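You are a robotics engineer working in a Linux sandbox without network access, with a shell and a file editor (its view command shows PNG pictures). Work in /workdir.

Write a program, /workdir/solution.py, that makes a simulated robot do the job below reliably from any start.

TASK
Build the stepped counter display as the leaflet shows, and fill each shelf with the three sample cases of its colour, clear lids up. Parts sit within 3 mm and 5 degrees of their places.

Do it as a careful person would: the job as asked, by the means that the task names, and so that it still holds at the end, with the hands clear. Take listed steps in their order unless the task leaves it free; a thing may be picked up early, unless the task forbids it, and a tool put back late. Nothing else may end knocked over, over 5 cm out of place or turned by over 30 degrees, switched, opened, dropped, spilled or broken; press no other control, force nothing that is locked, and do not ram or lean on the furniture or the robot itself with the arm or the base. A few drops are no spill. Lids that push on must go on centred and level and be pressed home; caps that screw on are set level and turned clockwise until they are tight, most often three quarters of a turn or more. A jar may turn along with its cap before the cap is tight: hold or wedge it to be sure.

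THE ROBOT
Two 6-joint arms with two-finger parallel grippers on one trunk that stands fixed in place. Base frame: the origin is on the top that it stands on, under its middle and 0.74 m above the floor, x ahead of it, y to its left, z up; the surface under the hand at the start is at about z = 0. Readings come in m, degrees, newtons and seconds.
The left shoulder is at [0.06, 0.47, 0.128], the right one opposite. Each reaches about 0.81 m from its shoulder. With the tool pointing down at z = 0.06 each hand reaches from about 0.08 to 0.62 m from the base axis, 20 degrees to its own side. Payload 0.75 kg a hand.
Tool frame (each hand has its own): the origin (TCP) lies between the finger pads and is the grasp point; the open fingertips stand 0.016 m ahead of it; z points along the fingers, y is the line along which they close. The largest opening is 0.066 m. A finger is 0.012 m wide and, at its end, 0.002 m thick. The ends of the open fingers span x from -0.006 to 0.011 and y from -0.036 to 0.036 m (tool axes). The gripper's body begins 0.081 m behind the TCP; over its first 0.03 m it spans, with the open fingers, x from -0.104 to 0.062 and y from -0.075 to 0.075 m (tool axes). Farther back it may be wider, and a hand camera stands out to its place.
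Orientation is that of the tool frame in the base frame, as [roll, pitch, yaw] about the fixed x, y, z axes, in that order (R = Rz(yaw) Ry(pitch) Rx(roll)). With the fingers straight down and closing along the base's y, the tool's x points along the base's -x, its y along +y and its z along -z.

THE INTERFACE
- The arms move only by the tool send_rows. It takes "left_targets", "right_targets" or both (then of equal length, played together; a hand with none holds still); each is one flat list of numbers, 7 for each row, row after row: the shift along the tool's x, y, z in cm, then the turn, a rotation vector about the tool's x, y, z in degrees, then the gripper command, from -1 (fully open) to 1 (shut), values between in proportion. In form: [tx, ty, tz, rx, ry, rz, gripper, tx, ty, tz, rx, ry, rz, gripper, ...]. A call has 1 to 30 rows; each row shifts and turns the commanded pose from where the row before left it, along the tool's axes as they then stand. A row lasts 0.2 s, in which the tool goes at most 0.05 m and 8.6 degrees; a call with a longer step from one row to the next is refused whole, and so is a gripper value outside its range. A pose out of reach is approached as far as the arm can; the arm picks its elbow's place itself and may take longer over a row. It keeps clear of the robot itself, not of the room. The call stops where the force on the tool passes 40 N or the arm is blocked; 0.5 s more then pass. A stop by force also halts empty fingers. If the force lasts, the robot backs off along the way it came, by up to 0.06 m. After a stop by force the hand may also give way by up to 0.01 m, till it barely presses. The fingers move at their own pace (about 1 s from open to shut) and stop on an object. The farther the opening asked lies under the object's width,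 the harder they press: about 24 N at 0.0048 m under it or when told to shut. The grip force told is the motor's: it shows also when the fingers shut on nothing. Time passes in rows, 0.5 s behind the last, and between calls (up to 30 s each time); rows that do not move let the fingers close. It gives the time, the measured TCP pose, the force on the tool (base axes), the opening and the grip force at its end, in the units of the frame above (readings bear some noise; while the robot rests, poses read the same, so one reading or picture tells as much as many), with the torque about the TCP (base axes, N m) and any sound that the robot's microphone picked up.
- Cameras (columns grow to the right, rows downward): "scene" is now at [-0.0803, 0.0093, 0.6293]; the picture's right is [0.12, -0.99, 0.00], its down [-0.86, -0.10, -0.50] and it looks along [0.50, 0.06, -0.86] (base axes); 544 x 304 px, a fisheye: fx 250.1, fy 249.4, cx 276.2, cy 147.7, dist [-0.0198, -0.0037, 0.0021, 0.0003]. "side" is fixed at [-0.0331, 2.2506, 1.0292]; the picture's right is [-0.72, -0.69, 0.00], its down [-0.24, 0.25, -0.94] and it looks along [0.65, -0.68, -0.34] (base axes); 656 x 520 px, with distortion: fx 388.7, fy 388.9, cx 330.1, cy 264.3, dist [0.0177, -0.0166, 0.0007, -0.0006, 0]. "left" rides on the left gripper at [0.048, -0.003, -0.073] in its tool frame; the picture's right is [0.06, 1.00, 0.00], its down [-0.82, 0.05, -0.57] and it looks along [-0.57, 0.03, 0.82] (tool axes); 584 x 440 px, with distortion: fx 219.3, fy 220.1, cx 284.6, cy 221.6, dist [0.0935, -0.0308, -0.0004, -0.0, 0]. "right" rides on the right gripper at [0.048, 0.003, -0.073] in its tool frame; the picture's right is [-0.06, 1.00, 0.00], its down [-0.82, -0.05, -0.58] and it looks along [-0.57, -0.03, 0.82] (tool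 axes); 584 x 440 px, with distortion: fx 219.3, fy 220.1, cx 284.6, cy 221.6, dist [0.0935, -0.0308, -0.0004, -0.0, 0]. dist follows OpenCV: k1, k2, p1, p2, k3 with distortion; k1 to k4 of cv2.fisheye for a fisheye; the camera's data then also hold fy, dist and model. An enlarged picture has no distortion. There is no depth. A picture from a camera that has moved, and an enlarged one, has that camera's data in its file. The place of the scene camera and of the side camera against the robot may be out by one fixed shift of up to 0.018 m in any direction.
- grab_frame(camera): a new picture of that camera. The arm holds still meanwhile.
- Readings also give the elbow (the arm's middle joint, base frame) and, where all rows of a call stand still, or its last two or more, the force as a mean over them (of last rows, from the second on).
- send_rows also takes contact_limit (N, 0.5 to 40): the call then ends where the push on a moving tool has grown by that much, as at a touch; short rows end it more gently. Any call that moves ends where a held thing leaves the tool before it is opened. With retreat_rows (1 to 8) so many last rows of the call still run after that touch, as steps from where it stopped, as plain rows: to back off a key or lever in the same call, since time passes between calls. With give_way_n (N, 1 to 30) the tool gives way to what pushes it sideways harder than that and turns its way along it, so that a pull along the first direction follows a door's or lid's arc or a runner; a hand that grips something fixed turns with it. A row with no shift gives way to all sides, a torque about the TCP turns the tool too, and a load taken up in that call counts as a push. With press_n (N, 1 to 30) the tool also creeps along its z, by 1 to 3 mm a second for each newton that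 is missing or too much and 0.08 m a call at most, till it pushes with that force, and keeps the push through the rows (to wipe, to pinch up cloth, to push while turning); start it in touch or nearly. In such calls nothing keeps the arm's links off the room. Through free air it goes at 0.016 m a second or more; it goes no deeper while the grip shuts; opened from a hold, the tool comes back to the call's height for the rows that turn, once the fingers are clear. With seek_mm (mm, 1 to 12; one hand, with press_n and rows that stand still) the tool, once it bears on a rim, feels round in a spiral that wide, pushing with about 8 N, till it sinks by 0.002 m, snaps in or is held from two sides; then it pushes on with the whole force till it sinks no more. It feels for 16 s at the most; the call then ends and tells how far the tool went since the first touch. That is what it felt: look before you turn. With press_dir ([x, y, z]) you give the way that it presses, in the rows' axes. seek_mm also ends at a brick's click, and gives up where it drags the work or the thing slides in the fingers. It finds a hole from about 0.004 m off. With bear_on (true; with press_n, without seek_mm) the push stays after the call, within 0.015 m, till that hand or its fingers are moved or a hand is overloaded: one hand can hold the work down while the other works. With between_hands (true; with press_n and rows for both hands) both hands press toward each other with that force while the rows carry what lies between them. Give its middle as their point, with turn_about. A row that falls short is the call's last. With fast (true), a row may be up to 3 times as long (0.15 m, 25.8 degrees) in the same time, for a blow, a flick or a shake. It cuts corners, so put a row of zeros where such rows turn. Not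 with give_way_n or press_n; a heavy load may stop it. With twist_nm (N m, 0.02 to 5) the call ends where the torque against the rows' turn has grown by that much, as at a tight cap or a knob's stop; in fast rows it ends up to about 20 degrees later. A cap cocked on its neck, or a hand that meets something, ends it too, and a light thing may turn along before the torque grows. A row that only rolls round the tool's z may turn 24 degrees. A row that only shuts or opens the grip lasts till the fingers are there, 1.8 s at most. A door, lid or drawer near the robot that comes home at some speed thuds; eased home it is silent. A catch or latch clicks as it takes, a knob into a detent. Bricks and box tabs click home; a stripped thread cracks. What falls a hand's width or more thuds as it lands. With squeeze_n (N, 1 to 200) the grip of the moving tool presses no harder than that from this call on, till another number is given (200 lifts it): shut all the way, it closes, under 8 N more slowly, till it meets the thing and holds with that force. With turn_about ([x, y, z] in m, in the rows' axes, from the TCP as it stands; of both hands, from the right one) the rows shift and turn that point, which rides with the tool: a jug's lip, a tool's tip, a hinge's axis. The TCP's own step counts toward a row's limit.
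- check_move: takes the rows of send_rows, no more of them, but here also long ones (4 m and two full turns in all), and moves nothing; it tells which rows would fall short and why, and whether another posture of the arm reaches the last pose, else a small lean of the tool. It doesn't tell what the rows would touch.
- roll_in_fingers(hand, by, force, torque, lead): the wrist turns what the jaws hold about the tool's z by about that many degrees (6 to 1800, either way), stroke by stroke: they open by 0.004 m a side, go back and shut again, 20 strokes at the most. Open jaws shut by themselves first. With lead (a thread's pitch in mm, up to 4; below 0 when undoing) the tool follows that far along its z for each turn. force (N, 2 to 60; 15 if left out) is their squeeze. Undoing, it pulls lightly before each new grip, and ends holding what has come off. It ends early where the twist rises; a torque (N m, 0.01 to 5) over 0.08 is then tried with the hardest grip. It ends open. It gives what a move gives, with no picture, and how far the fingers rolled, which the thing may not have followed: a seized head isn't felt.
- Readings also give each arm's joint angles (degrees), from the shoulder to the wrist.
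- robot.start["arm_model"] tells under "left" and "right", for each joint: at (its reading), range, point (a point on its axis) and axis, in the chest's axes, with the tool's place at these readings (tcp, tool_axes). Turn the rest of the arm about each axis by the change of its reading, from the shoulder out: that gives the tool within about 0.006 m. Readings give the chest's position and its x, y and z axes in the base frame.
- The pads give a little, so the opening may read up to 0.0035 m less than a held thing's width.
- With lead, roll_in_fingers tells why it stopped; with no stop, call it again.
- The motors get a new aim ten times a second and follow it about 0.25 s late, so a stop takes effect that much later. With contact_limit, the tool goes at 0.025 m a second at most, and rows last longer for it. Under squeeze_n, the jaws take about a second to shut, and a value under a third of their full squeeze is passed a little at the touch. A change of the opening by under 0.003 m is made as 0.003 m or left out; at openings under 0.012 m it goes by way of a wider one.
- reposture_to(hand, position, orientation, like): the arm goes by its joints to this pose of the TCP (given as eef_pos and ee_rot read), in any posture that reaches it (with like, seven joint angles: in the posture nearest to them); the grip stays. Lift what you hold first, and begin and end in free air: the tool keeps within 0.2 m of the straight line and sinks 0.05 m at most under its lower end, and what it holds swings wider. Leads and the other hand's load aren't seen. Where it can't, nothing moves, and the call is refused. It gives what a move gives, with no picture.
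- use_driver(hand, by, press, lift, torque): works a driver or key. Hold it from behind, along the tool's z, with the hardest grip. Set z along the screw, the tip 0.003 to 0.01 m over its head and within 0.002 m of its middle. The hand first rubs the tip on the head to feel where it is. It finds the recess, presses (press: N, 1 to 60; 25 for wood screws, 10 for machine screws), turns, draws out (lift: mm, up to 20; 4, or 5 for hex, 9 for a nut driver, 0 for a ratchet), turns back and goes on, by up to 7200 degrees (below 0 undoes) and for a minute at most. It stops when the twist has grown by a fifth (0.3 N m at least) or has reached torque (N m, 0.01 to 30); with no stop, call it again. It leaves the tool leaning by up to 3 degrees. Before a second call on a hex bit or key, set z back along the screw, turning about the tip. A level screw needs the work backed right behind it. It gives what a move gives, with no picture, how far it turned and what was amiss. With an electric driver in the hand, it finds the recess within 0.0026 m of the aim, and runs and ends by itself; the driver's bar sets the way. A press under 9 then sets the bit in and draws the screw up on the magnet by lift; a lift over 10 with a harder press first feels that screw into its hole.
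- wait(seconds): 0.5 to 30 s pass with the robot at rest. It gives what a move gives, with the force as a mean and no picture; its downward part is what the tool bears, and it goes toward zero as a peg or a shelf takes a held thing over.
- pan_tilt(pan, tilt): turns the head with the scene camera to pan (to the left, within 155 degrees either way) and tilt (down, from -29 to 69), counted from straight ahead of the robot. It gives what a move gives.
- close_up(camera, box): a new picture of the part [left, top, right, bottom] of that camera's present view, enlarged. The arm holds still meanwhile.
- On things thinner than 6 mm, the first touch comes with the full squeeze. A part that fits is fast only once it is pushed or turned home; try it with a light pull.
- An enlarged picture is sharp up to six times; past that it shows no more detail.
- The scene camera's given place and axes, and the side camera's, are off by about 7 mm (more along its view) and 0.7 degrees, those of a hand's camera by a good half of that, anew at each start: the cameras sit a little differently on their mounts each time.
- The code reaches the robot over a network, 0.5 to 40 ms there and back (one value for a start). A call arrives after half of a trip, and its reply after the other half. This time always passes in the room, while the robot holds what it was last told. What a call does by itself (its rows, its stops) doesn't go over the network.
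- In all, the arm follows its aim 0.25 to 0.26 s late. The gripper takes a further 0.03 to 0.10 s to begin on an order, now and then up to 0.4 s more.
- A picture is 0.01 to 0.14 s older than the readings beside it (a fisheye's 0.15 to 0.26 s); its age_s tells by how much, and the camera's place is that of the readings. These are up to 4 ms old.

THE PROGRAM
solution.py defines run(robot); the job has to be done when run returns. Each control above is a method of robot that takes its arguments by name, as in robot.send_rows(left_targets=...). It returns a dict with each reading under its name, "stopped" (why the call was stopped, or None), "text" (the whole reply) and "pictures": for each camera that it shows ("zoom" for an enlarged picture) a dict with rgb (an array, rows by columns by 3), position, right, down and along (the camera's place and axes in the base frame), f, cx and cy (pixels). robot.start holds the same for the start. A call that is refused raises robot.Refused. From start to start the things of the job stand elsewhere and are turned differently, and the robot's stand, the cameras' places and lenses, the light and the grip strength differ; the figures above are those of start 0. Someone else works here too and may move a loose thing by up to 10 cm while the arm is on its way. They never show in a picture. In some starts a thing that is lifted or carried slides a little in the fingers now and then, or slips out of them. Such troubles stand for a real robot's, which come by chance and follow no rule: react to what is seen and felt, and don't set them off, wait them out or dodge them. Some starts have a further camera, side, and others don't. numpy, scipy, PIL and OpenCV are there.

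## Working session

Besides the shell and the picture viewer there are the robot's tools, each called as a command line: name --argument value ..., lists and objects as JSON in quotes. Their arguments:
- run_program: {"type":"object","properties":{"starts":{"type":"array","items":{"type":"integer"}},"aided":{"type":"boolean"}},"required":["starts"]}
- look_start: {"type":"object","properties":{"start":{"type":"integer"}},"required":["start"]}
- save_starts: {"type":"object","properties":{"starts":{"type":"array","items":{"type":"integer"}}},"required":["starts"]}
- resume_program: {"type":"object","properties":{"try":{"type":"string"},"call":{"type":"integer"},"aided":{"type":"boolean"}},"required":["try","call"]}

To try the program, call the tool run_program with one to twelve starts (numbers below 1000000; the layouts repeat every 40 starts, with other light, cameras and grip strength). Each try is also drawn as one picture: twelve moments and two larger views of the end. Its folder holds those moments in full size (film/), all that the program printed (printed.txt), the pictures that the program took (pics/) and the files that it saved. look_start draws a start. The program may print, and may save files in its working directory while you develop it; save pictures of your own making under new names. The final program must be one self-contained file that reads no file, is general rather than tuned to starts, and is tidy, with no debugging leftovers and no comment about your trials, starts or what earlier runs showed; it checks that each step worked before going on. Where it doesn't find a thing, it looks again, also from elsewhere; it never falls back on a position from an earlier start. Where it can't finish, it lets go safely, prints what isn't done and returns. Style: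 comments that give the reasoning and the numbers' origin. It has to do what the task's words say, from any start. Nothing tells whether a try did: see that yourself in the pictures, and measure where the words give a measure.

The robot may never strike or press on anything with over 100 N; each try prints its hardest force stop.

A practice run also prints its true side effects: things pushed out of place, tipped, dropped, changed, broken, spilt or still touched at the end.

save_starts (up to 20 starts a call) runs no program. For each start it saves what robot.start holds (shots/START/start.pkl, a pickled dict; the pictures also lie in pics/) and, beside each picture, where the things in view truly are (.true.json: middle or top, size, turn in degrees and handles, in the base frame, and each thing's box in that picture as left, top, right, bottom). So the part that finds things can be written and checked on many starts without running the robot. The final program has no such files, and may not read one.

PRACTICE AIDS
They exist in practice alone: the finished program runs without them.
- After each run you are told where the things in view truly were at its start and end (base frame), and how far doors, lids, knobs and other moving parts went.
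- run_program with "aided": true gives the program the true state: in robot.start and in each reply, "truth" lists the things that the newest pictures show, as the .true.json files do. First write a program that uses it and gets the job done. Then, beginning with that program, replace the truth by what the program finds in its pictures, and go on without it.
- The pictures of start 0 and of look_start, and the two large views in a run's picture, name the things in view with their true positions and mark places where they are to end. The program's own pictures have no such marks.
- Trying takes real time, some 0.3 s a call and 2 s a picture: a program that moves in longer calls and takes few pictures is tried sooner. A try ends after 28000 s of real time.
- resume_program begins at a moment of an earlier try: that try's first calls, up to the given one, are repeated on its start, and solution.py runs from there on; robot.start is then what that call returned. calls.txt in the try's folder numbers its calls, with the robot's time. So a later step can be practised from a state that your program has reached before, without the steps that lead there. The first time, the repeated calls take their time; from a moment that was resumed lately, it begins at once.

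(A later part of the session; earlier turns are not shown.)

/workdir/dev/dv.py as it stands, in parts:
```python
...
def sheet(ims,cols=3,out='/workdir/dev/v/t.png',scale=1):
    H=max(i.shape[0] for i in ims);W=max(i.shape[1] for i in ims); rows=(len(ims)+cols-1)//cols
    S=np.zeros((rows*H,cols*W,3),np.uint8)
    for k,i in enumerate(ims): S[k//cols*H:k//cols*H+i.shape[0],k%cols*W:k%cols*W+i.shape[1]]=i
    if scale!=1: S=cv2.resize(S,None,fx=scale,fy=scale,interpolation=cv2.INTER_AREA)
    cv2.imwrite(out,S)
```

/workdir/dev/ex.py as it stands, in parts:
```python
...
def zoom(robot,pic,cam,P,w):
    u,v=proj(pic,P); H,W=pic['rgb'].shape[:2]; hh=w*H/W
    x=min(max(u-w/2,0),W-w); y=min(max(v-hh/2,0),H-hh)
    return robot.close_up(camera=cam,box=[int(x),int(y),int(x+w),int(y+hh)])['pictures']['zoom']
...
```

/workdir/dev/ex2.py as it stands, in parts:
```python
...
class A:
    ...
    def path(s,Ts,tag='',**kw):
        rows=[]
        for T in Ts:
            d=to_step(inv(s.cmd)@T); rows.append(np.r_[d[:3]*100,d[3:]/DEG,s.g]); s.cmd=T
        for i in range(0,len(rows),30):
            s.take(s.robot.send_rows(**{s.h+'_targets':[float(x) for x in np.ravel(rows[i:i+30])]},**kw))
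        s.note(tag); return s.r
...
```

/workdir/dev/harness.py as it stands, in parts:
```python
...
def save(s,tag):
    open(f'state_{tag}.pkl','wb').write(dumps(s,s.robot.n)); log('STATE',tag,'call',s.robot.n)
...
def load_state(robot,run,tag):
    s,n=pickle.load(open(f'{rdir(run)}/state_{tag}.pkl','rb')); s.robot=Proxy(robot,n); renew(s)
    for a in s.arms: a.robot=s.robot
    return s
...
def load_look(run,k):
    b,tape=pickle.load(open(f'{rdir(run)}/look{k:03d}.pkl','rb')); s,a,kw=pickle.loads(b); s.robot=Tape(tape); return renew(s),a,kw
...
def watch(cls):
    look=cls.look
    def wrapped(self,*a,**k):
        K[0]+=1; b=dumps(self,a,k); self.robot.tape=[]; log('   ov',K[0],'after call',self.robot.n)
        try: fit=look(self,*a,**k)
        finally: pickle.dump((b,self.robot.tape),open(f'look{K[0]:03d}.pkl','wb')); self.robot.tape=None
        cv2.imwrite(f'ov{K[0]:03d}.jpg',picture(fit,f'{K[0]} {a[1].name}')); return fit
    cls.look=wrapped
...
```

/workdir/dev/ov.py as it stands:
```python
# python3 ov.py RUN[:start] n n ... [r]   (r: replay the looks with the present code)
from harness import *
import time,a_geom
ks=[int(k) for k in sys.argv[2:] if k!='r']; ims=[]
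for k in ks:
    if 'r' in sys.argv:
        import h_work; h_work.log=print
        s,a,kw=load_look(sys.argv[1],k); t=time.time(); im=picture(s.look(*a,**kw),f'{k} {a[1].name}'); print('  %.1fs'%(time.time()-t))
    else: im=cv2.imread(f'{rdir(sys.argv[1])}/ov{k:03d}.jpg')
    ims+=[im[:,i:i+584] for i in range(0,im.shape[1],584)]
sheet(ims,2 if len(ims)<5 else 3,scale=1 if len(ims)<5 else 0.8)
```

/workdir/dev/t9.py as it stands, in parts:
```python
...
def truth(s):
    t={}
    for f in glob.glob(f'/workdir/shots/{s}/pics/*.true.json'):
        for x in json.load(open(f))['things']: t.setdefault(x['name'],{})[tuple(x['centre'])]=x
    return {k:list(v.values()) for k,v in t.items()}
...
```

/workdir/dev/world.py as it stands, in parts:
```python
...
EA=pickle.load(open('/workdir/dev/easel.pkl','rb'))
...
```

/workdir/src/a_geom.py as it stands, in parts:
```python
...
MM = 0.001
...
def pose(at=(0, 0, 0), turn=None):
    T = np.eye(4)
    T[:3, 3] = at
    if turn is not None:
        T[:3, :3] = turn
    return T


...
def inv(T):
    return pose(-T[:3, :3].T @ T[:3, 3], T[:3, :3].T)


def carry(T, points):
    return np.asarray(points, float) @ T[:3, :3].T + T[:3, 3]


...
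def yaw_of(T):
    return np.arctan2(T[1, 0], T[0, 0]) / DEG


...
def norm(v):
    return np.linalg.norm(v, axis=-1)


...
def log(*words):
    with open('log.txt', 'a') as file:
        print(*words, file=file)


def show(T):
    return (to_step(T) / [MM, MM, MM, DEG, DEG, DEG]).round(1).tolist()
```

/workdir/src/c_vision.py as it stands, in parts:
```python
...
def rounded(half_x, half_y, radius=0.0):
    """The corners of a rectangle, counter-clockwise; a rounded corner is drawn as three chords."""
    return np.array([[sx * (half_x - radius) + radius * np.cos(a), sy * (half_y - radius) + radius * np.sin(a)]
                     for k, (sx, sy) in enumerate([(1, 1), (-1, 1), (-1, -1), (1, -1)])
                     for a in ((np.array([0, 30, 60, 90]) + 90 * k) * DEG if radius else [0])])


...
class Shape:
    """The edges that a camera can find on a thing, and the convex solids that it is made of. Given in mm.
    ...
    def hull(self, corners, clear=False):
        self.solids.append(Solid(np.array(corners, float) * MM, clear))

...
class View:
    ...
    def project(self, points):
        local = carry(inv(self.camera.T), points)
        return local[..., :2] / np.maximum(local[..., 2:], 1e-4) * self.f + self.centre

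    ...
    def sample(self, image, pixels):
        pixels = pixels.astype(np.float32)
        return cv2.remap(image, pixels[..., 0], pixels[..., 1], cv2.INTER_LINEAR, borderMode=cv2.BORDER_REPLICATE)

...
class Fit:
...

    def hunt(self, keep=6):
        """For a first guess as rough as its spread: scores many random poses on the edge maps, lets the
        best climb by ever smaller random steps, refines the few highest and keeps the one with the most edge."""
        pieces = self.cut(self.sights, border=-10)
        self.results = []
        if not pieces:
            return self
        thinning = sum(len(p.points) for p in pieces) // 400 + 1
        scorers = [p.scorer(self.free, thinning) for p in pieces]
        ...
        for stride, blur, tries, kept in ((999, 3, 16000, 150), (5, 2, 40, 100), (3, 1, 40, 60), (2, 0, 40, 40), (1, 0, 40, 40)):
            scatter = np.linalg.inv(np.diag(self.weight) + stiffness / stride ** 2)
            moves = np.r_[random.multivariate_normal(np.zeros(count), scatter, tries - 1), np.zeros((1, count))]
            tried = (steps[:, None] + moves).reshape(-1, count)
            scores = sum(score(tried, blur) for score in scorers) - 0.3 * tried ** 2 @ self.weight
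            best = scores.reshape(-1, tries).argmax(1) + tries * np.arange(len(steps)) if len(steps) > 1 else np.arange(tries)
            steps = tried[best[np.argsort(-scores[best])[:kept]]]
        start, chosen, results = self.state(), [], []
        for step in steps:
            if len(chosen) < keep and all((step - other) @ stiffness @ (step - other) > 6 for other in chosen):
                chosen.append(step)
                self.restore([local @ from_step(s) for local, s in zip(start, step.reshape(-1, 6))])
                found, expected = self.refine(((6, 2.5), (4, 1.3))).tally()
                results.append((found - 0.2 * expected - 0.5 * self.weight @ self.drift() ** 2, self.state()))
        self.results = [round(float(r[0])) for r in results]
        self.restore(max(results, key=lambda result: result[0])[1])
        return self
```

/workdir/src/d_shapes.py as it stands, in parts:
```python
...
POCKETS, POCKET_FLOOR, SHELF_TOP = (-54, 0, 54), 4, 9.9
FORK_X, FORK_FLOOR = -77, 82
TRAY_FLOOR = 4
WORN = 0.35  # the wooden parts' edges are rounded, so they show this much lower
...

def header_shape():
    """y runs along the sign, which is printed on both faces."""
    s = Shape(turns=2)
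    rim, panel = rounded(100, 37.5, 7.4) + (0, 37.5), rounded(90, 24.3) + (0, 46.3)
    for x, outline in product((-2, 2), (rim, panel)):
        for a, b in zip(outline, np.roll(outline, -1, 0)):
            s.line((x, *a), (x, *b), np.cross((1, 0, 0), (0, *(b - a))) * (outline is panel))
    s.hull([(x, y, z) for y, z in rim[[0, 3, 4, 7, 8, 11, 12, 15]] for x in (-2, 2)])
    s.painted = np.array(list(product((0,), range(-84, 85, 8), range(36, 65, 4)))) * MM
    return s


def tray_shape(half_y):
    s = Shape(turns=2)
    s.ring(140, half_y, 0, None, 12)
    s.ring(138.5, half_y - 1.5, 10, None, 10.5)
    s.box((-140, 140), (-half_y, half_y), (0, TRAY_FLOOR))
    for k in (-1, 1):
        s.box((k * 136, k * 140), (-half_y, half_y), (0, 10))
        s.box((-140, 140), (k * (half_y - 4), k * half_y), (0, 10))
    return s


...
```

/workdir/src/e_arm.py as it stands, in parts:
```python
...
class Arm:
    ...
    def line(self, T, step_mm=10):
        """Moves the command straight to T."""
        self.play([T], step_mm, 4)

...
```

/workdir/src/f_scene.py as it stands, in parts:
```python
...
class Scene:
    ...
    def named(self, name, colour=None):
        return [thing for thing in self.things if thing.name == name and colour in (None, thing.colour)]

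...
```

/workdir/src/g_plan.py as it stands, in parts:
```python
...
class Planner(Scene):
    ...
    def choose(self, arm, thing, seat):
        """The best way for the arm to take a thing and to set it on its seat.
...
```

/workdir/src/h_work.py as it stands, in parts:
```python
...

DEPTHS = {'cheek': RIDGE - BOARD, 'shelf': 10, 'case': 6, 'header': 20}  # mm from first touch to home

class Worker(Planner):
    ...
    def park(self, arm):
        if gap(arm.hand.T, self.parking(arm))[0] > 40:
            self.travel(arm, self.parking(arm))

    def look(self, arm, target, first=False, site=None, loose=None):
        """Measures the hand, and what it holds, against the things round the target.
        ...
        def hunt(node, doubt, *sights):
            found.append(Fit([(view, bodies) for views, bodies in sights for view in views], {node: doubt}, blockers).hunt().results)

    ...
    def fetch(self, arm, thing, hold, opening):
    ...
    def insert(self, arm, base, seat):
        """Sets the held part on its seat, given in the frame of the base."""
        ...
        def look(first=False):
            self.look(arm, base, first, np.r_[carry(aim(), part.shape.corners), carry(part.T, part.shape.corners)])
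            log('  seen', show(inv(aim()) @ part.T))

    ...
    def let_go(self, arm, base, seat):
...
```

```bash
cd /workdir; python3 - <<'E'
s=open('src/c_vision.py').read()
s=s.replace("""        for step in steps:
            if len(chosen) < keep""","""        for step in [np.zeros(count), *steps]:
            if len(chosen) < keep""").replace("def hunt(self, keep=6)","def hunt(self, keep=8)")
open('src/c_vision.py','w').write(s)
E
dev/lg 36 'STATE cases'; (cd dev; python3 ov.py 36 11 15 r)
cat > solution.py <<'E'
import sys; sys.path.insert(0,'/workdir/dev')
from harness import *
from h_work import *
watch(Worker)
@guarded
def run(robot):
    s=load_state(robot,36,'cases'); P=s.named('plinth')[0]
    b=s.named('header')[0]
    m,hold,op,T=s.choose(s.right,b,P.T@pose((FORK_X*MM,0,(BOARD+FORK_FLOOR)*MM))); L=inv(P.T)@T; log(m,show(hold),op)
    s.fetch(s.right,b,hold,op); save(s,'header')
    s.insert(s.right,P,L); s.let_go(s.right,P,L)
    s.park(s.right); save(s,'end')
E
```

```text
STATE cases call 845
look left shelf q0.77 all0.69 [[204], [175, 66, 63], [199]] held0.67 bias [5.4, 10.8, 0.6, -1.9, 2.0, 3.1] [-0.5, 0.2, -0.4, 0.4, 0.0, -0.2]
  1.3s
look left shelf q0.79 all0.71 [[160, 160], [204, 203, 203], [186]] held0.74 bias [5.8, 10.6, 0.5, -1.8, 2.0, 3.0] [-0.3, 0.1, -0.5, 0.4, -0.8, -0.2]
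  1.4s
```

resume_program --try "runs/036_start1" --call 845

```text
start 1: the program ran to its end; ended at 922 s after 55 calls; force stops 0; side effects: none; picture: runs/037_start1/film.png
truly, at the start (base frame, m): display plinth middle [0.498, -0.008, 0.011], turned 84.0 degrees; stepped cheek middle [0.48, 0.187, 0.055], turned 90.0 degrees; stepped cheek middle [0.48, 0.235, 0.055], turned 90.0 degrees; display shelf middle [0.508, -0.296, 0.009], turned 80.0 degrees; sample case middle [0.48, 0.345, 0.013], turned 83.0 degrees; sample case middle [0.555, 0.285, 0.013], turned 83.0 degrees; sample case middle [0.384, 0.284, 0.013], turned -45.0 degrees; display shelf middle [0.435, -0.283, 0.009], turned 80.0 degrees; sample case middle [0.563, 0.419, 0.013], turned -130.0 degrees; sample case middle [0.31, 0.346, 0.009], turned 131.0 degrees; sample case middle [0.48, 0.285, 0.013], turned 98.0 degrees; display shelf middle [0.581, -0.31, 0.009], turned 80.0 degrees; sample case middle [0.405, 0.345, 0.013], turned 98.0 degrees; sample case middle [0.423, 0.418, 0.013], turned -31.0 degrees; sample case middle [0.555, 0.345, 0.013], turned 88.0 degrees; header sign middle [0.374, -0.272, 0.042], turned 80.0 degrees
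truly, at the end (base frame, m): display plinth middle [0.408, 0.004, 0.011], turned -128.0 degrees; stepped cheek middle [0.463, 0.073, 0.06], turned -128.0 degrees; stepped cheek middle [0.354, -0.066, 0.06], turned -128.0 degrees; display shelf middle [0.362, 0.04, 0.038], turned -128.0 degrees; sample case middle [0.329, -0.002, 0.046], turned 142.0 degrees; sample case middle [0.363, 0.04, 0.046], turned 142.0 degrees; sample case middle [0.396, 0.082, 0.046], turned 52.0 degrees; display shelf middle [0.403, 0.008, 0.06], turned -128.0 degrees; sample case middle [0.436, 0.05, 0.068], turned -38.0 degrees; sample case middle [0.37, -0.035, 0.068], turned 142.0 degrees; sample case middle [0.403, 0.008, 0.068], turned -128.0 degrees; display shelf middle [0.443, -0.024, 0.082], turned 52.0 degrees; sample case middle [0.477, 0.018, 0.09], turned 142.0 degrees; sample case middle [0.41, -0.066, 0.09], turned 52.0 degrees; sample case middle [0.443, -0.024, 0.09], turned 142.0 degrees; header sign middle [0.469, -0.044, 0.119], turned -128.0 degrees
```

```bash
cd /workdir; dev/lg 37 . 250; cd dev; python3 ov.py 37 5
```

```text
0.92 [-0.0 -1.2 68.6 -116.4 116.4 20.5] 24
look right header q0.91 all0.91 [[33 23 22 33 38 37 40 39]]  bias [5.6 9.0 -6.1 1.3 0.8 0.1] 
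look right header q0.89 all0.89 [[33 34 35]]  bias [5.1 9.1 -5.2 1.4 0.7 0.0] 
at header [0.0 -0.7 -1.0 0.4 0.8 -0.4]
opening 2.9
lifted 2.9 [382.7 -261.9 38.3 0.5 -0.5 170.1]
STATE header call 858
look right plinth q0.65 all0.69 [[240] [63 62 62 64 63 62 64] [143 154 143 155]] held0.72 bias [4.5 11.7 -0.9 0.9 0.3 0.5] [1.2 0.0 3.6 0.4 1.0 0.2]
  seen [2.0 -0.8 37.4 -0.5 -0.5 -0.7]
look right plinth q0.76 all0.71 [[265] [66 65 66 66 66 67 26 26] [147 160 164]] held0.75 bias [4.5 11.7 -0.6 0.9 0.4 0.4] [1.4 -0.1 3.6 0.4 1.0 0.3]
  seen [-0.1 0.4 25.7 -0.0 0.1 0.0]
  lower [0.3 0.2 26.6] [-0.0 -0.5 24.3] [0.2 -0.5 21.9] [0.1 -0.4 20.6] [0.1 -0.4 17.9] [0.3 -0.4 16.4] [0.1 -0.7 14.2] [0.4 -0.1 13.0] [0.4 0.4 11.3] [0.2 -0.8 7.9] [0.4 -0.0 8.2] [0.5 0.1 6.6] [0.3 -0.7 5.8] [0.2 -0.6 3.5] [0.3 -0.3 2.8] [0.3 -0.1 
look right plinth q0.71 all0.71 [[281] [66 71 70 70 70 69 71 71] [172 172 169]] held0.75 bias [4.9 11.8 -0.7 0.9 0.4 0.3] [1.2 -0.1 3.8 0.3 1.0 0.3]
  seen [0.3 -0.1 0.6 -0.1 0.1 -0.2]
look right plinth q0.68 all0.69 [[272] [158 154] [126 105 78 84 115 112 107 69]]  bias [5.1 11.9 -0.6 0.8 0.5 0.3] 
PLACED header blue [-1.6 -1.0 -1.8 -0.3 1.5 -0.3]
STATE end call 900
```

View /workdir/runs/037_start1/film.png

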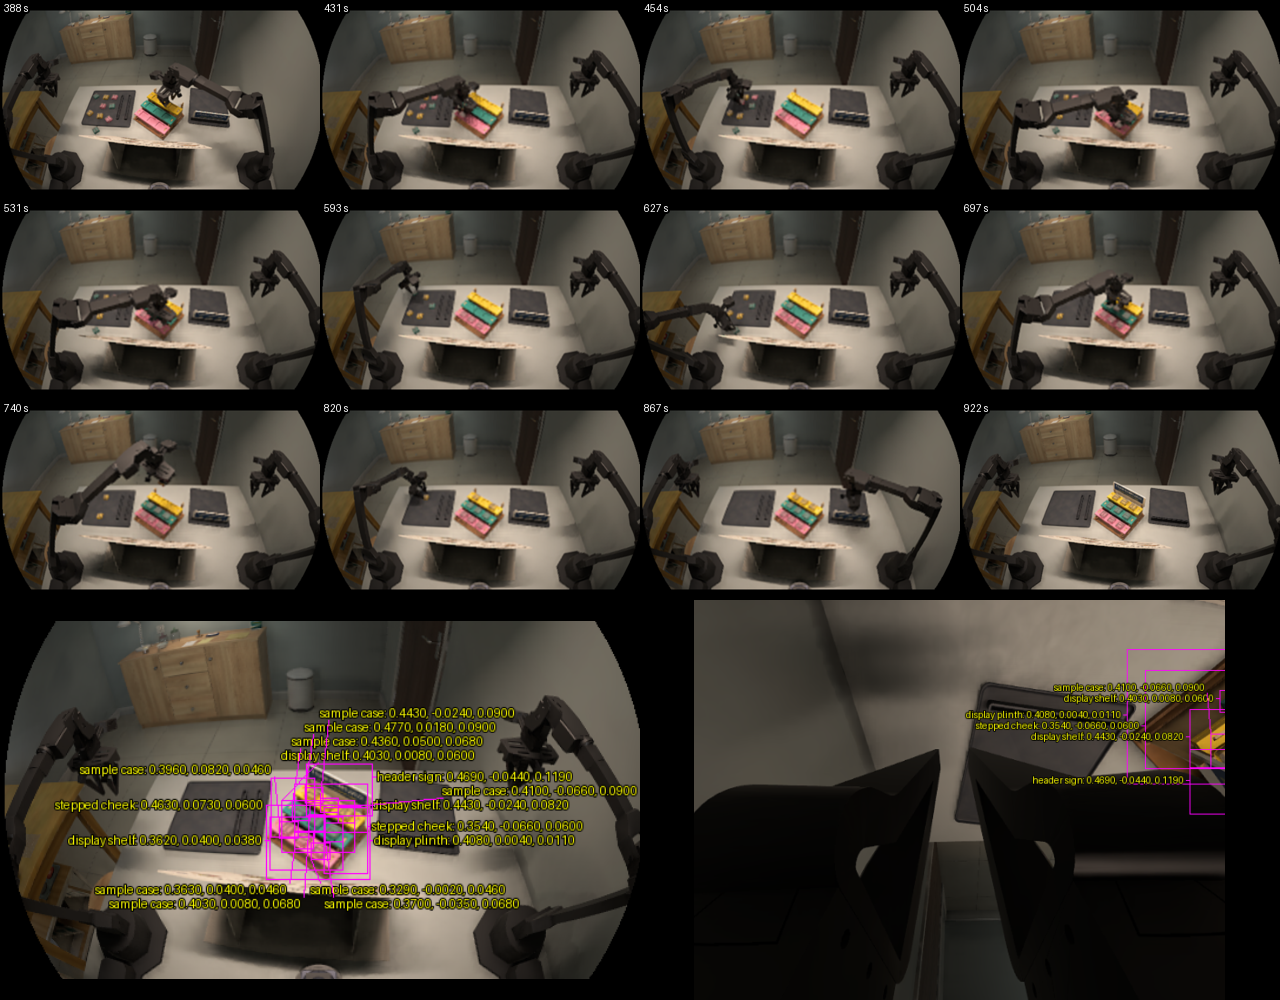

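```bash
cd /workdir/dev; python3 - <<'E'
from harness import *
a=cv2.imread('/workdir/runs/037_start1/ov005.jpg')[:,-544:]; b=cv2.imread('/workdir/runs/037_start1/ov006.jpg')[:,-544:]
fs=sorted(glob.glob('/workdir/runs/037_start1/pics/*zoom.png')); print(fs[-9:])
c=cv2.imread(fs[-2]); d=cv2.imread(fs[-8])
sheet([b,(255*(c/255.)**.7).astype(np.uint8),(255*(d/255.)**.7).astype(np.uint8)],3,scale=0.9)
E
```

```text
['/workdir/runs/037_start1/pics/936_zoom.png', '/workdir/runs/037_start1/pics/937_zoom.png', '/workdir/runs/037_start1/pics/938_zoom.png', '/workdir/runs/037_start1/pics/956_zoom.png', '/workdir/runs/037_start1/pics/957_zoom.png', '/workdir/runs/037_start1/pics/958_zoom.png', '/workdir/runs/037_start1/pics/964_zoom.png', '/workdir/runs/037_start1/pics/965_zoom.png', '/workdir/runs/037_start1/pics/966_zoom.png']
```

View /workdir/dev/v/t.png

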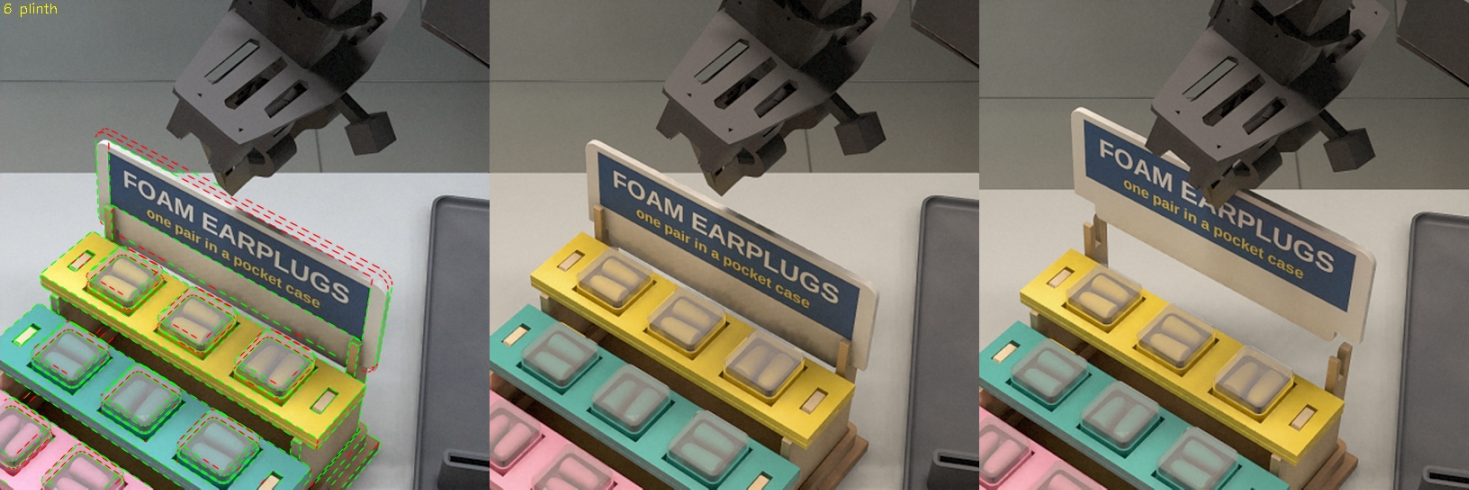

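```bash
cd /workdir/dev; cat > t24.py <<'E'
from harness import *
from h_work import *
import h_work; h_work.log=lambda *a:None
def rect(v,T,u,w,ur,wr,sc=14):
    U,W=np.meshgrid(np.arange(*ur,1/sc),np.arange(*wr[::-1],-1/sc)); P=(U[...,None]*u[0]+W[...,None]*w+u[1])*MM
    im=v.sample(v.rgb,v.project(carry(T,P))); im=np.ascontiguousarray((255*(np.clip(im/255,0,1))**.7).astype(np.uint8)[:,:,::-1])
    for a in range(int(ur[0]),int(ur[1])):
        cv2.line(im,(int((a-ur[0])*sc),0),(int((a-ur[0])*sc),14 if a%5==0 else 6),(0,0,255))
        if a%5==0: cv2.putText(im,str(a),(int((a-ur[0])*sc)-8,26),0,.4,(0,0,255))
    for a in range(int(wr[0]),int(wr[1])):
        y=int((wr[1]-a)*sc); cv2.line(im,(0,y),(14 if a%5==0 else 6,y),(0,0,255))
        if a%5==0: cv2.putText(im,str(a),(16,y+4),0,.4,(0,0,255))
    return im
s,a,kw=load_look(37,3); F=s.look(*a,**kw); h=s.right.held; v=F.sights[-1][0]; e=np.eye(3)
side=np.sign(carry(inv(h.T),v.camera.T[:3,3])[0])
ims=[rect(v,h.T,(e[1],e[0]*2*side),e[2],r,(-6,22)) for r in((74,104),(-104,-74))]
s,a,kw=load_look(37,3); c=s.named('cheek')[0]
for c in s.named('cheek'):
    side=np.sign(carry(inv(c.T),v.camera.T[:3,3])[1]); ims.append(rect(v,c.T,(e[0],e[1]*3*side),e[2],(-90,-64),(68,105),11))
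sheet(ims,4,scale=0.85)
E
python3 t24.py
```

```text
(no output)
```

View /workdir/dev/v/t.png

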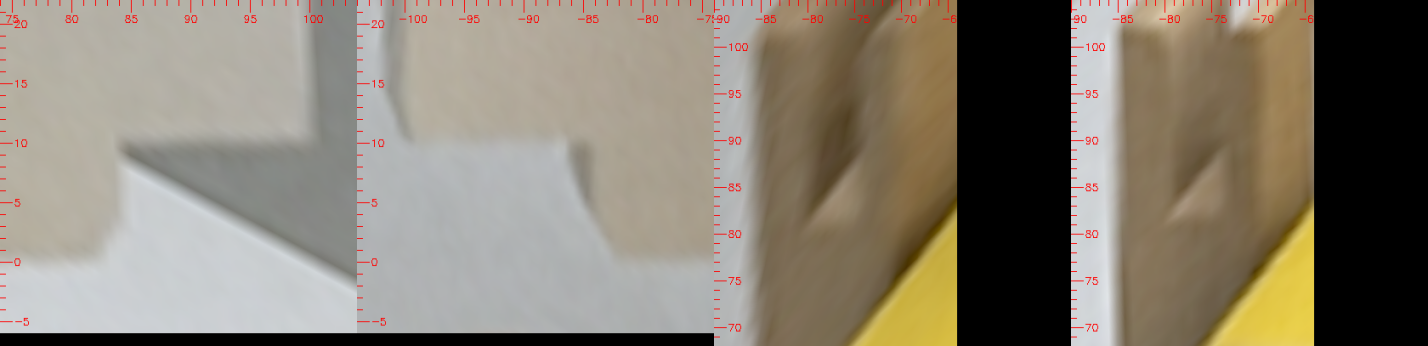

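```bash
cd /workdir; python3 - <<'E'
s=open('src/d_shapes.py').read()
a=s.index('def header_shape'); b=s.index('def tray_shape')
s=s[:a]+'''def header_shape():
    """y runs along the sign, which is printed on both faces. Its tongue goes between the cheeks."""
    s = Shape(turns=2)
    tongue = [(-84.2, TONGUE), (-84.2, 3), (-82.5, 0), (82.5, 0), (84.2, 3), (84.2, TONGUE)]
    top = list(rounded(100, 37.5, 7.4)[:8] + (0, 37.5))
    rim, panel = np.array(top + [(-100, TONGUE)] + tongue + [(100, TONGUE)]), rounded(90, 24.3) + (0, 46.3)
    for x, outline in product((-2, 2), (rim, panel)):
        for a, b in zip(outline, np.roll(outline, -1, 0)):
            s.line((x, *a), (x, *b), np.cross((1, 0, 0), (0, *(b - a))) * (outline is panel))
    s.hull([(x, y, z) for y, z in rim[[0, 3, 4, 7, 8, -1]] for x in (-2, 2)])
    s.hull([(x, y, z) for y, z in tongue for x in (-2, 2)])
    s.painted = np.array(list(product((0,), range(-84, 85, 8), range(36, 65, 4)))) * MM
    return s


'''+s[b:]
s=s.replace("FORK_X, FORK_FLOOR = -77, 82\n","FORK_X, FORK_FLOOR, TONGUE = -77, 82, 10\n")
open('src/d_shapes.py','w').write(s)
E
sed -i "s/'header': 20}/'header': 30}/" src/h_work.py; cd dev; python3 ov.py 37 1 2 3 4 5 r; cat t12.py t17.py fake.py world.py
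```

```text
look right header q0.91 all0.91 [[33, 40, 39, 38, 40, 39, 37, 38]]  bias [5.6, 9.0, -6.1, 1.3, 0.8, 0.1] 
  0.3s
look right header q0.86 all0.86 [[33, 33]]  bias [5.2, 9.1, -5.1, 1.4, 0.8, 0.0] 
  0.1s
look right plinth q0.65 all0.69 [[240], [63, 62, 63, 62, 63, 63, 64, 63], [147, 133, 153, 153]] held0.74 bias [4.7, 11.8, -0.7, 0.9, 0.4, 0.5] [1.4, 0.0, 3.8, 0.4, 0.9, 0.2]
  1.7s
look right plinth q0.76 all0.71 [[266, 267], [66, 65, 66, 66, 66, 67, 26, 26], [150, 133, 163]] held0.76 bias [4.5, 11.7, -0.6, 0.9, 0.4, 0.5] [1.4, -0.1, 3.7, 0.3, 1.0, 0.3]
  1.8s
look right plinth q0.71 all0.70 [[281], [66, 71, 70, 70, 70, 70, 71, 71], [173, 174, 173, 178]] held0.67 bias [5.0, 11.8, -0.7, 1.0, 0.4, 0.3] [1.2, -0.1, 4.5, 0.2, 1.7, 0.4]
  2.1s
from fake import *
from f_scene import *
import f_scene,time
V=len(sys.argv)==2
if not V: f_scene.log=lambda *a:print('  ',*a) if a[0] in('tray',) or a[0] not in('head','easel') and float(a[0].split(' q')[1][:4])<0.45 else 0
EA=pickle.load(open('easel.pkl','rb'))
for n in map(int,sys.argv[1:]):
    t=time.time(); r=Fake(n); s=Scene(r)
    for arm,y in ((s.right,-0.42),(s.left,0.5)): arm.reposture(pose((0.33,y,0.27),DOWN))
    s.aim_head(); q=[round(float(s.find_fingers(a)),2) for a in s.arms]; s.first_survey()
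    tr=np.array([x['centre'] for v in truth(n).values() for x in v]); P=np.array([carry(b.T,b.shape.middle) for b in s.things if b.colour]); e=P-tr[norm(P[:,None]-tr).argmin(1)]; ok=norm(e-np.median(e,0))<0.012
    print(n,q,len(P),r.pics,round(time.time()-t),'err',e[ok].mean(0)/MM,e[ok].std(0)/MM,(~ok).sum(),'easel',np.round(gap(EA[n],s.named('easel')[0].T)))
    pickle.dump(s.things,open(f'v/things{n}.pkl','wb'))
    if V: sheet([overlay(v,s.things,s.blockers()) for v in s.views],3,scale=0.8)
from world import *
import time
def seat(k): return pose((0,k*.088,.008))
for n in map(int,sys.argv[1:]):
    s=world(n); P=s.named('plinth')[0]; t=time.time(); o='%2d'%n
    def go(jobs,yaws,period):
        global o
        m,G=s.best_stand(jobs,yaws); turn=wrap(yaw_of(G)-yaw_of(P.T),period); o+=' | %.2f (%.2f %.2f %4.0f) t%4.0f'%(m,*G[:2,3],yaw_of(G),turn)
        for k in range(4):
            way=s.plinth_way(G,turn); arm,hold,st=s.best_stroke(way)
            if not st: o+=' STUCK'; P.local=way[-1]; break
            o+=' %s%d/%d'%(arm.name[0],len(st),len(way)); turn-=wrap(yaw_of(st[-1])-yaw_of(P.T)); P.local=st[-1]
            if len(st)==len(way): break
        o+=' r%.0f'%min(s.plinth_room(T) for T in way); P.local=G
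    go([(s.left,seat(k)@grasp((-25,0,42),0,16)) for k in(-1,1)],range(-90,-19,10),180)
    ch=sorted(s.named('cheek'),key=lambda b:b.T[1,3])
    for c,k in zip(ch,(-1,1)): o+=' %.1f'%s.choose(s.left,c,P.T@seat(k))[0]; c.parent=P; c.local=seat(k)
    sh=lambda c:pose((STEPS[c][0]*MM,0,(8+STEPS[c][1])*MM))
    go([(s.right,sh(c)@grasp((0,0,3.5),-90,25)) for c in ('pink','yellow')]+[(s.left,sh('yellow')@grasp((0,y,15),180,35)) for y in(-54,54)],range(110,171,10),360)
    for col in STEPS:
        b=s.named('shelf',col)[0]
        if col=='yellow' and norm(b.T[:2,3]-[.06,-.47])>0.56: b.local=s.named('shelf','pink')[0].T0
        b.T0=b.T; o+=' %.1f'%s.choose(s.right,b,P.T@sh(col))[0]; b.parent=P; b.local=sh(col)
    mc=[]
    for col in STEPS:
        for b,k in zip(s.named('case',col),(1,-1,0)):
            L=sh(col)@pose((0,k*.054,.0039)); mc.append(s.choose(s.left,b,P.T@L)[0]); b.parent=P; b.local=L
    print(o,'c%.1f'%min(mc),'h%.1f'%s.choose(s.right,s.named('header')[0],P.T@pose((FORK_X*MM,0,0.09)))[0],'%ds'%(time.time()-t),flush=True)
# offline robot: ideal kinematics, scene zooms synthesised from run 9's pictures
from dv import *
from b_chain import *
import pickle
from t9 import truth
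def zoom_of(srcs,lens,box,fish):
    l,t,r,b=box; W=lens['rgb'].shape[1]; H=int(round(W*(b-t)/(r-l))); R=camera_pose(lens)[:3,:3]
    def ray(u,v):
        x,y=(u-lens['cx'])/lens['f'],(v-lens['cy'])/lens['f']; q=np.hypot(x,y)+1e-9
        return unit([x*np.tan(q)/q,y*np.tan(q)/q,1]) if fish else unit([x,y,1])
    a=ray((l+r)/2,(t+b)/2); ri=unit(np.cross([0,1,0],a)); Z=np.c_[ri,np.cross(a,ri),a]
    e=np.array([ray(u,v) for u in(l,r) for v in(t,b)])@Z; f=min(W/2/np.abs(e[:,0]/e[:,2]).max(),H/2/np.abs(e[:,1]/e[:,2]).max()); Z=R@Z
    u,v=np.meshgrid(np.arange(W)-W/2,np.arange(H)-H/2); rays=np.stack([u/f,v/f,np.ones_like(u)],-1)@Z.T; out=np.zeros((H,W,3),np.uint8)
    for m in srcs:
        p=rays@camera_pose(m)[:3,:3]; x=(p[...,0]/p[...,2]*m['f']+m['cx']).astype(np.float32); y=(p[...,1]/p[...,2]*m['f']+m['cy']).astype(np.float32)
        src=np.ascontiguousarray(m['rgb']); 
        if m['f']>1.5*f: src=cv2.GaussianBlur(src,(0,0),0.4*m['f']/f)
        ok=(p[...,2]>0)&(x>=1)&(y>=1)&(x<src.shape[1]-2)&(y<src.shape[0]-2); out[ok]=cv2.remap(src,x,y,cv2.INTER_LINEAR)[ok]
    return dict(rgb=out,position=lens['position'],right=Z[:,0],down=Z[:,1],along=Z[:,2],f=f,cx=W/2,cy=H/2)
class Fake:
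    class Refused(Exception): pass
    def __init__(s,n):
        s.n=n; s.start=pickle.load(open(f'/workdir/shots/{n}/start.pkl','rb')); s.pics=0
        s.T={h:pose(s.start[h+'_eef_pos'],Rotation.from_euler('xyz',s.start[h+'_ee_rot'],degrees=True).as_matrix()) for h in('left','right')}; s.T0=dict(s.T)
    def rep(s,**k):
        r=dict(stopped=None,text='',**k)
        for h,T in s.T.items(): r.update({h+'_eef_pos':list(T[:3,3]),h+'_ee_rot':list(Rotation.from_matrix(T[:3,:3]).as_euler('xyz',degrees=True)),h+'_gripper_width':0.066})
        return r
    def reposture_to(s,hand,position,orientation): s.T[hand]=pose(position,Rotation.from_euler('xyz',orientation,degrees=True).as_matrix()); return s.rep()
    def send_rows(s,**k):
        for h in s.T:
            for r in np.reshape(k.get(h+'_targets',[]),(-1,7)):
                assert norm(r[:3])<5 and norm(r[3:6])<8.6,r
                s.T[h]=s.T[h]@from_step(np.r_[r[:3]/100,r[3:6]*DEG])
        return s.rep()
    def grab_frame(s,camera): return s.rep(pictures={'scene':rpic(9,5,s.n)})
    def close_up(s,camera,box):
        s.pics+=1
        if camera=='scene': z=zoom_of([rpic(9,k,s.n) for k in(9,6,8,7)],rpic(9,5,s.n),box,True)
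        else:
            from t10f import flatten
            m=s.start['pictures'][camera]; z=zoom_of([flatten(m)],m,box,False); C=s.T[camera]@inv(s.T0[camera])@camera_pose(z); z.update(position=C[:3,3],right=C[:3,0],down=C[:3,1],along=C[:3,2])
        return s.rep(pictures={'zoom':z})
    def __getattr__(s,n): return lambda **k:s.rep()
def overlay(view,bodies,blockers,label=''):
    F=Fit([(view,bodies)],{bodies[0]:spread(0,0)},blockers); F.pieces=F.cut(F.sights)
    for p in F.pieces: p.scan(3)
    return draw(view,F.pieces,label,1.5)
from fake import *
from g_plan import *
EA=pickle.load(open('/workdir/dev/easel.pkl','rb'))
def world(n,cls=Planner):
    s=cls(Fake(n)); tr=truth(n); add=lambda name,T,col=None,shape=None:(s.things.append(Body(name,shape or s.shapes[name],T,colour=col)),s.things[-1])[1]
    at=lambda x:flat(*x['centre'][:2],x['foot_top_z'][0],x['yaw']-90)
    for arm,y in ((s.right,-0.42),(s.left,0.5)): arm.reposture(pose((0.33,y,0.27),DOWN))
    add('plinth',at(tr['display plinth'][0]),'wood'); add('easel',EA[n])
    ch=sorted([add('cheek',at(x),'wood') for x in tr['stepped cheek']],key=lambda b:b.T[1,3])
    sh=[add('shelf',at(x),c) for x,c in zip(sorted(tr['display shelf'],key=lambda x:x['centre'][0]),('teal','pink','yellow'))]
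    hd=add('header',at(tr['header sign'][0]),'blue')
    for i,x in enumerate(tr['sample case']): add('case',at(x),list(STEPS)[i%3])
    add('tray',ch[0].T@pose((0,0.12,-0.004)),None,tray_shape(150)); add('tray',flat(*((sh[0].T[:2,3]*0.27+sh[1].T[:2,3]*0.73)),0,yaw_of(sh[1].T)),None,tray_shape(120))
    for b in ch+[hd]: add('holder',b.T,None,holder_shape(*HOLDERS[b.name]))
    return s
def spot(s):
    # mid-gap, as near as the easel allows
    trays=s.named('tray'); e=s.named('easel')[0]; best=None
    for x in np.arange(0.44,0.56,0.01):
        def d(t,y): p=np.abs(carry(inv(t.T),[x,y,0]))[:2]-t.shape.corners.max(0)[:2]; return norm(np.maximum(p,0))
        y=max(np.arange(-0.12,0.1,0.002),key=lambda y:min(d(t,y) for t in trays))
        if carry(inv(e.T),[x,y,0])[0]>0.150: return x,y,min(d(t,y) for t in trays)
```

```bash
cd /workdir/dev; (python3 t12.py $(seq 0 9) > v/a.txt 2>&1 &  python3 t12.py $(seq 10 19) > v/b.txt 2>&1; wait); cat v/a.txt v/b.txt | cut -c1-150
```

```text
   tray [521.6 312.9   1.1] 0.0 0.85
   tray [ 532.3 -265.     0.7] 12.1 0.86
0 [0.74, 0.75] 16 9 13 err [-6.84  7.12 -0.29] [1.37 0.62 0.68] 0 easel [5. 0.]
   tray [482.8 316.    1. ] 0.1 0.84
   tray [ 489.8 -281.8    1.7] 169.9 0.77
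1 [0.79, 0.72] 16 9 13 err [ 4.71 10.08 -0.29] [1.73 0.54 0.58] 0 easel [4. 0.]
   tray [530.8 259.9   1.8] -0.0 0.84
   tray [ 544.4 -347.     0.8] 7.2 0.82
   find case teal [361.8 334.6   0.1] -37 q0.38 c0.62
   find case teal [362.4 334.7   0.1] 55 q0.35 c0.64
2 [0.86, 0.7] 16 10 14 err [ 2.77  4.21 -0.22] [0.74 0.87 0.6 ] 0 easel [6. 1.]
   find cheek wood [339.4 560.    9.9] 54 q0.38 c0.50
   find cheek wood [341.3 563.2  10.1] 54 q0.35 c0.52
   tray [531.9 240.7   0.8] -1.2 0.85
   tray [ 511.7 -362.     0.9] 6.6 0.85
3 [0.9, 0.69] 16 11 14 err [  0.   -14.77  -0.24] [4.6  1.61 0.58] 1 easel [8. 0.]
   find cheek wood [335.4 570.    1. ] 54 q0.29 c0.55
   find cheek wood [327.6 559.2  -7.4] 55 q0.30 c0.48
   tray [528.9 243.1   1. ] -0.4 0.79
   tray [ 526.  -339.7    0.9] 163.8 0.78
4 [0.83, 0.74] 16 12 17 err [ -0.48 -12.58  -0.25] [1.07 0.85 0.64] 0 easel [4. 0.]
   tray [536.  290.1   1.1] -0.7 0.85
   tray [ 502.1 -277.4    1.1] -0.9 0.9
5 [0.74, 0.81] 16 11 14 err [  5.64 -15.28  -0.29] [2.33 0.98 0.57] 0 easel [10.  0.]
   find cheek wood [325.7 549.6  11.4] 55 q0.42 c0.61
   find cheek wood [324.6 548.9   6.4] 55 q0.41 c0.57
   find cheek wood [325.7 549.6  11.4] 55 q0.42 c0.61
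   find cheek wood [324.6 548.9   6.4] 55 q0.41 c0.57
   tray [532.9 240.7   0.6] -1.4 0.84
   tray [ 541.1 -349.     0.6] 3.4 0.77
6 [0.84, 0.76] 16 11 18 err [ -8.43 -13.28  -0.31] [1.   0.88 0.66] 0 easel [10.  0.]
   tray [513.1 309.6   0.5] 0.2 0.84
   tray [ 540.  -295.9    0.9] 8.9 0.85
7 [0.8, 0.72] 16 9 14 err [-15.26   3.6   -0.27] [2.03 0.79 0.64] 0 easel [14.  0.]
   tray [514.4 320.3   1.2] 0.1 0.81
   tray [ 495.6 -268.3    0.7] 8.8 0.88
   find case yellow [347.6 338.3  -0. ] 25 q0.43 c0.91
8 [0.76, 0.71] 16 10 13 err [-14.1   14.68  -0.25] [1.04 0.48 0.59] 0 easel [12.  0.]
   tray [518.9 269.    1.4] -0.1 0.84
   tray [ 506.7 -368.     0.8] -172.2 0.83
9 [0.87, 0.84] 16 9 13 err [-11.14   1.11  -0.28] [1.72 0.72 0.58] 0 easel [11.  1.]
Traceback (most recent call last):
  File "/workdir/dev/t12.py", line 10, in <module>
    s.aim_head(); q=[round(float(s.find_fingers(a)),2) for a in s.arms]; s.first_survey()
    ~~~~~~~~~~^^
  File "/workdir/src/f_scene.py", line 39, in aim_head
    self.lens = self.robot.grab_frame(camera='scene')['pictures']['scene']
                ~~~~~~~~~~~~~~~~~~~~~^^^^^^^^^^^^^^^^
  File "/workdir/dev/fake.py", line 36, in grab_frame
    def grab_frame(s,camera): return s.rep(pictures={'scene':rpic(9,5,s.n)})
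                                                             ~~~~^^^^^^^^^
  File "/workdir/dev/dv.py", line 5, in rpic
    def rpic(run,n,start=None): return load(glob.glob(f'/workdir/runs/{run:03d}_start{"*" if start is None else start}/pics/{n:03d}_*.png')[0])
                                            ~~~~~~~~~~~~~~~~~~~~~~~~~~~~~~~~~~~~~~~~~~~~~~~~~~~~~~~~~~~~~~~~~~~~~~~~~~~~~~~~~~~~~~~~~~~~~~~^^^
IndexError: list index out of range
```

```bash
cd /workdir/dev; (python3 t12.py 3 | cut -c1-120 | grep -v case > v/a.txt 2>&1 &  python3 t17.py 10 19 12 17 7 > v/b.txt 2>&1; wait); cat v/a.txt v/b.txt; python3 - <<'E'
from world import *
for n in range(20):
    tr=truth(n); e=EA[n]; print(n,'easel',(e[:2,3]/MM).round(),round(yaw_of(e)),'yellow',[round(float(norm(np.array(x['centre'][:2])-[.06,-.47])),2) for x in sorted(tr['display shelf'],key=lambda x:x['centre'][0])], 'cheek y',[round(x['centre'][1],2) for x in tr['stepped cheek']][:1], round(tr['stepped cheek'][0]['centre'][0],2))
E
```

```text
3 [0.9, 0.69] 16 11 16 err [  0.   -14.77  -0.24] [4.6  1.61 0.58] 1 easel [8. 0.]
10 | -0.27 (0.49 -0.03  -90) t  86 l4/9 l3/5 r2/2 r9 0.5 0.0 | -0.35 (0.52 0.02  140) t-130 r1/14 STUCK r6 0.1 0.2 0.3 c0.0 h0.8 4s
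19 | -0.27 (0.45 -0.05  -90) t -90 r9/10 r1/2 STUCK r8 0.6 0.0 | -0.38 (0.48 -0.03  110) t-160 STUCK r-4 0.0 0.5 0.6 c0.2 h0.9 5s
12 | -0.12 (0.48 -0.04  -50) t -30 r6/6 r8 0.5 0.9 | -0.09 (0.48 -0.04  130) t-180 r6/19 l6/13 r7/7 r6 0.4 0.4 0.5 c0.3 h0.9 2s
17 | -0.09 (0.47 -0.03  -60) t  62 r7/7 r7 0.6 0.9 | 0.15 (0.47 -0.04  130) t-170 r5/18 r12/13 r1/1 r7 0.3 0.4 0.5 c0.4 h0.9 3s
 7 | 0.61 (0.47 0.01  -50) t  31 r8/8 r7 0.9 0.9 | 0.01 (0.45 -0.00  160) t-150 r2/16 STUCK r6 0.2 0.3 0.4 c0.3 h0.9 2s
0 easel [304.  74.] -8 yellow [0.47, 0.54, 0.62] cheek y [0.19] 0.53
1 easel [273.  59.] -4 yellow [0.42, 0.48, 0.55] cheek y [0.19] 0.48
2 easel [311.   3.] -6 yellow [0.45, 0.52, 0.59] cheek y [0.14] 0.53
3 easel [309. -81.] 7 yellow [0.43, 0.5, 0.58] cheek y [0.14] 0.53
4 easel [ 288. -104.] -3 yellow [0.45, 0.51, 0.57] cheek y [0.14] 0.53
5 easel [304.  24.] 6 yellow [0.44, 0.51, 0.58] cheek y [0.19] 0.53
6 easel [290. -51.] -12 yellow [0.46, 0.53, 0.61] cheek y [0.14] 0.54
7 easel [311.  24.] 11 yellow [0.47, 0.55, 0.62] cheek y [0.19] 0.53
8 easel [307. -22.] -4 yellow [0.44, 0.51, 0.58] cheek y [0.19] 0.53
9 easel [291.  22.] 1 yellow [0.42, 0.49, 0.57] cheek y [0.15] 0.53
10 easel [353. -78.] -12 yellow [0.46, 0.52, 0.59] cheek y [0.19] 0.53
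11 easel [319.  21.] 1 yellow [0.44, 0.51, 0.59] cheek y [0.19] 0.53
12 easel [343. -79.] 3 yellow [0.42, 0.5, 0.57] cheek y [0.14] 0.53
13 easel [299.  70.] 4 yellow [0.46, 0.53, 0.6] cheek y [0.2] 0.52
14 easel [318.  -5.] 8 yellow [0.44, 0.52, 0.59] cheek y [0.14] 0.53
15 easel [295.  -1.] 12 yellow [0.44, 0.51, 0.58] cheek y [0.14] 0.53
16 easel [294. -78.] 0 yellow [0.42, 0.48, 0.55] cheek y [0.14] 0.53
17 easel [ 302. -135.] -13 yellow [0.43, 0.5, 0.57] cheek y [0.14] 0.53
18 easel [325. -49.] 13 yellow [0.46, 0.52, 0.59] cheek y [0.14] 0.53
19 easel [342.  20.] 0 yellow [0.47, 0.54, 0.61] cheek y [0.13] 0.54
```

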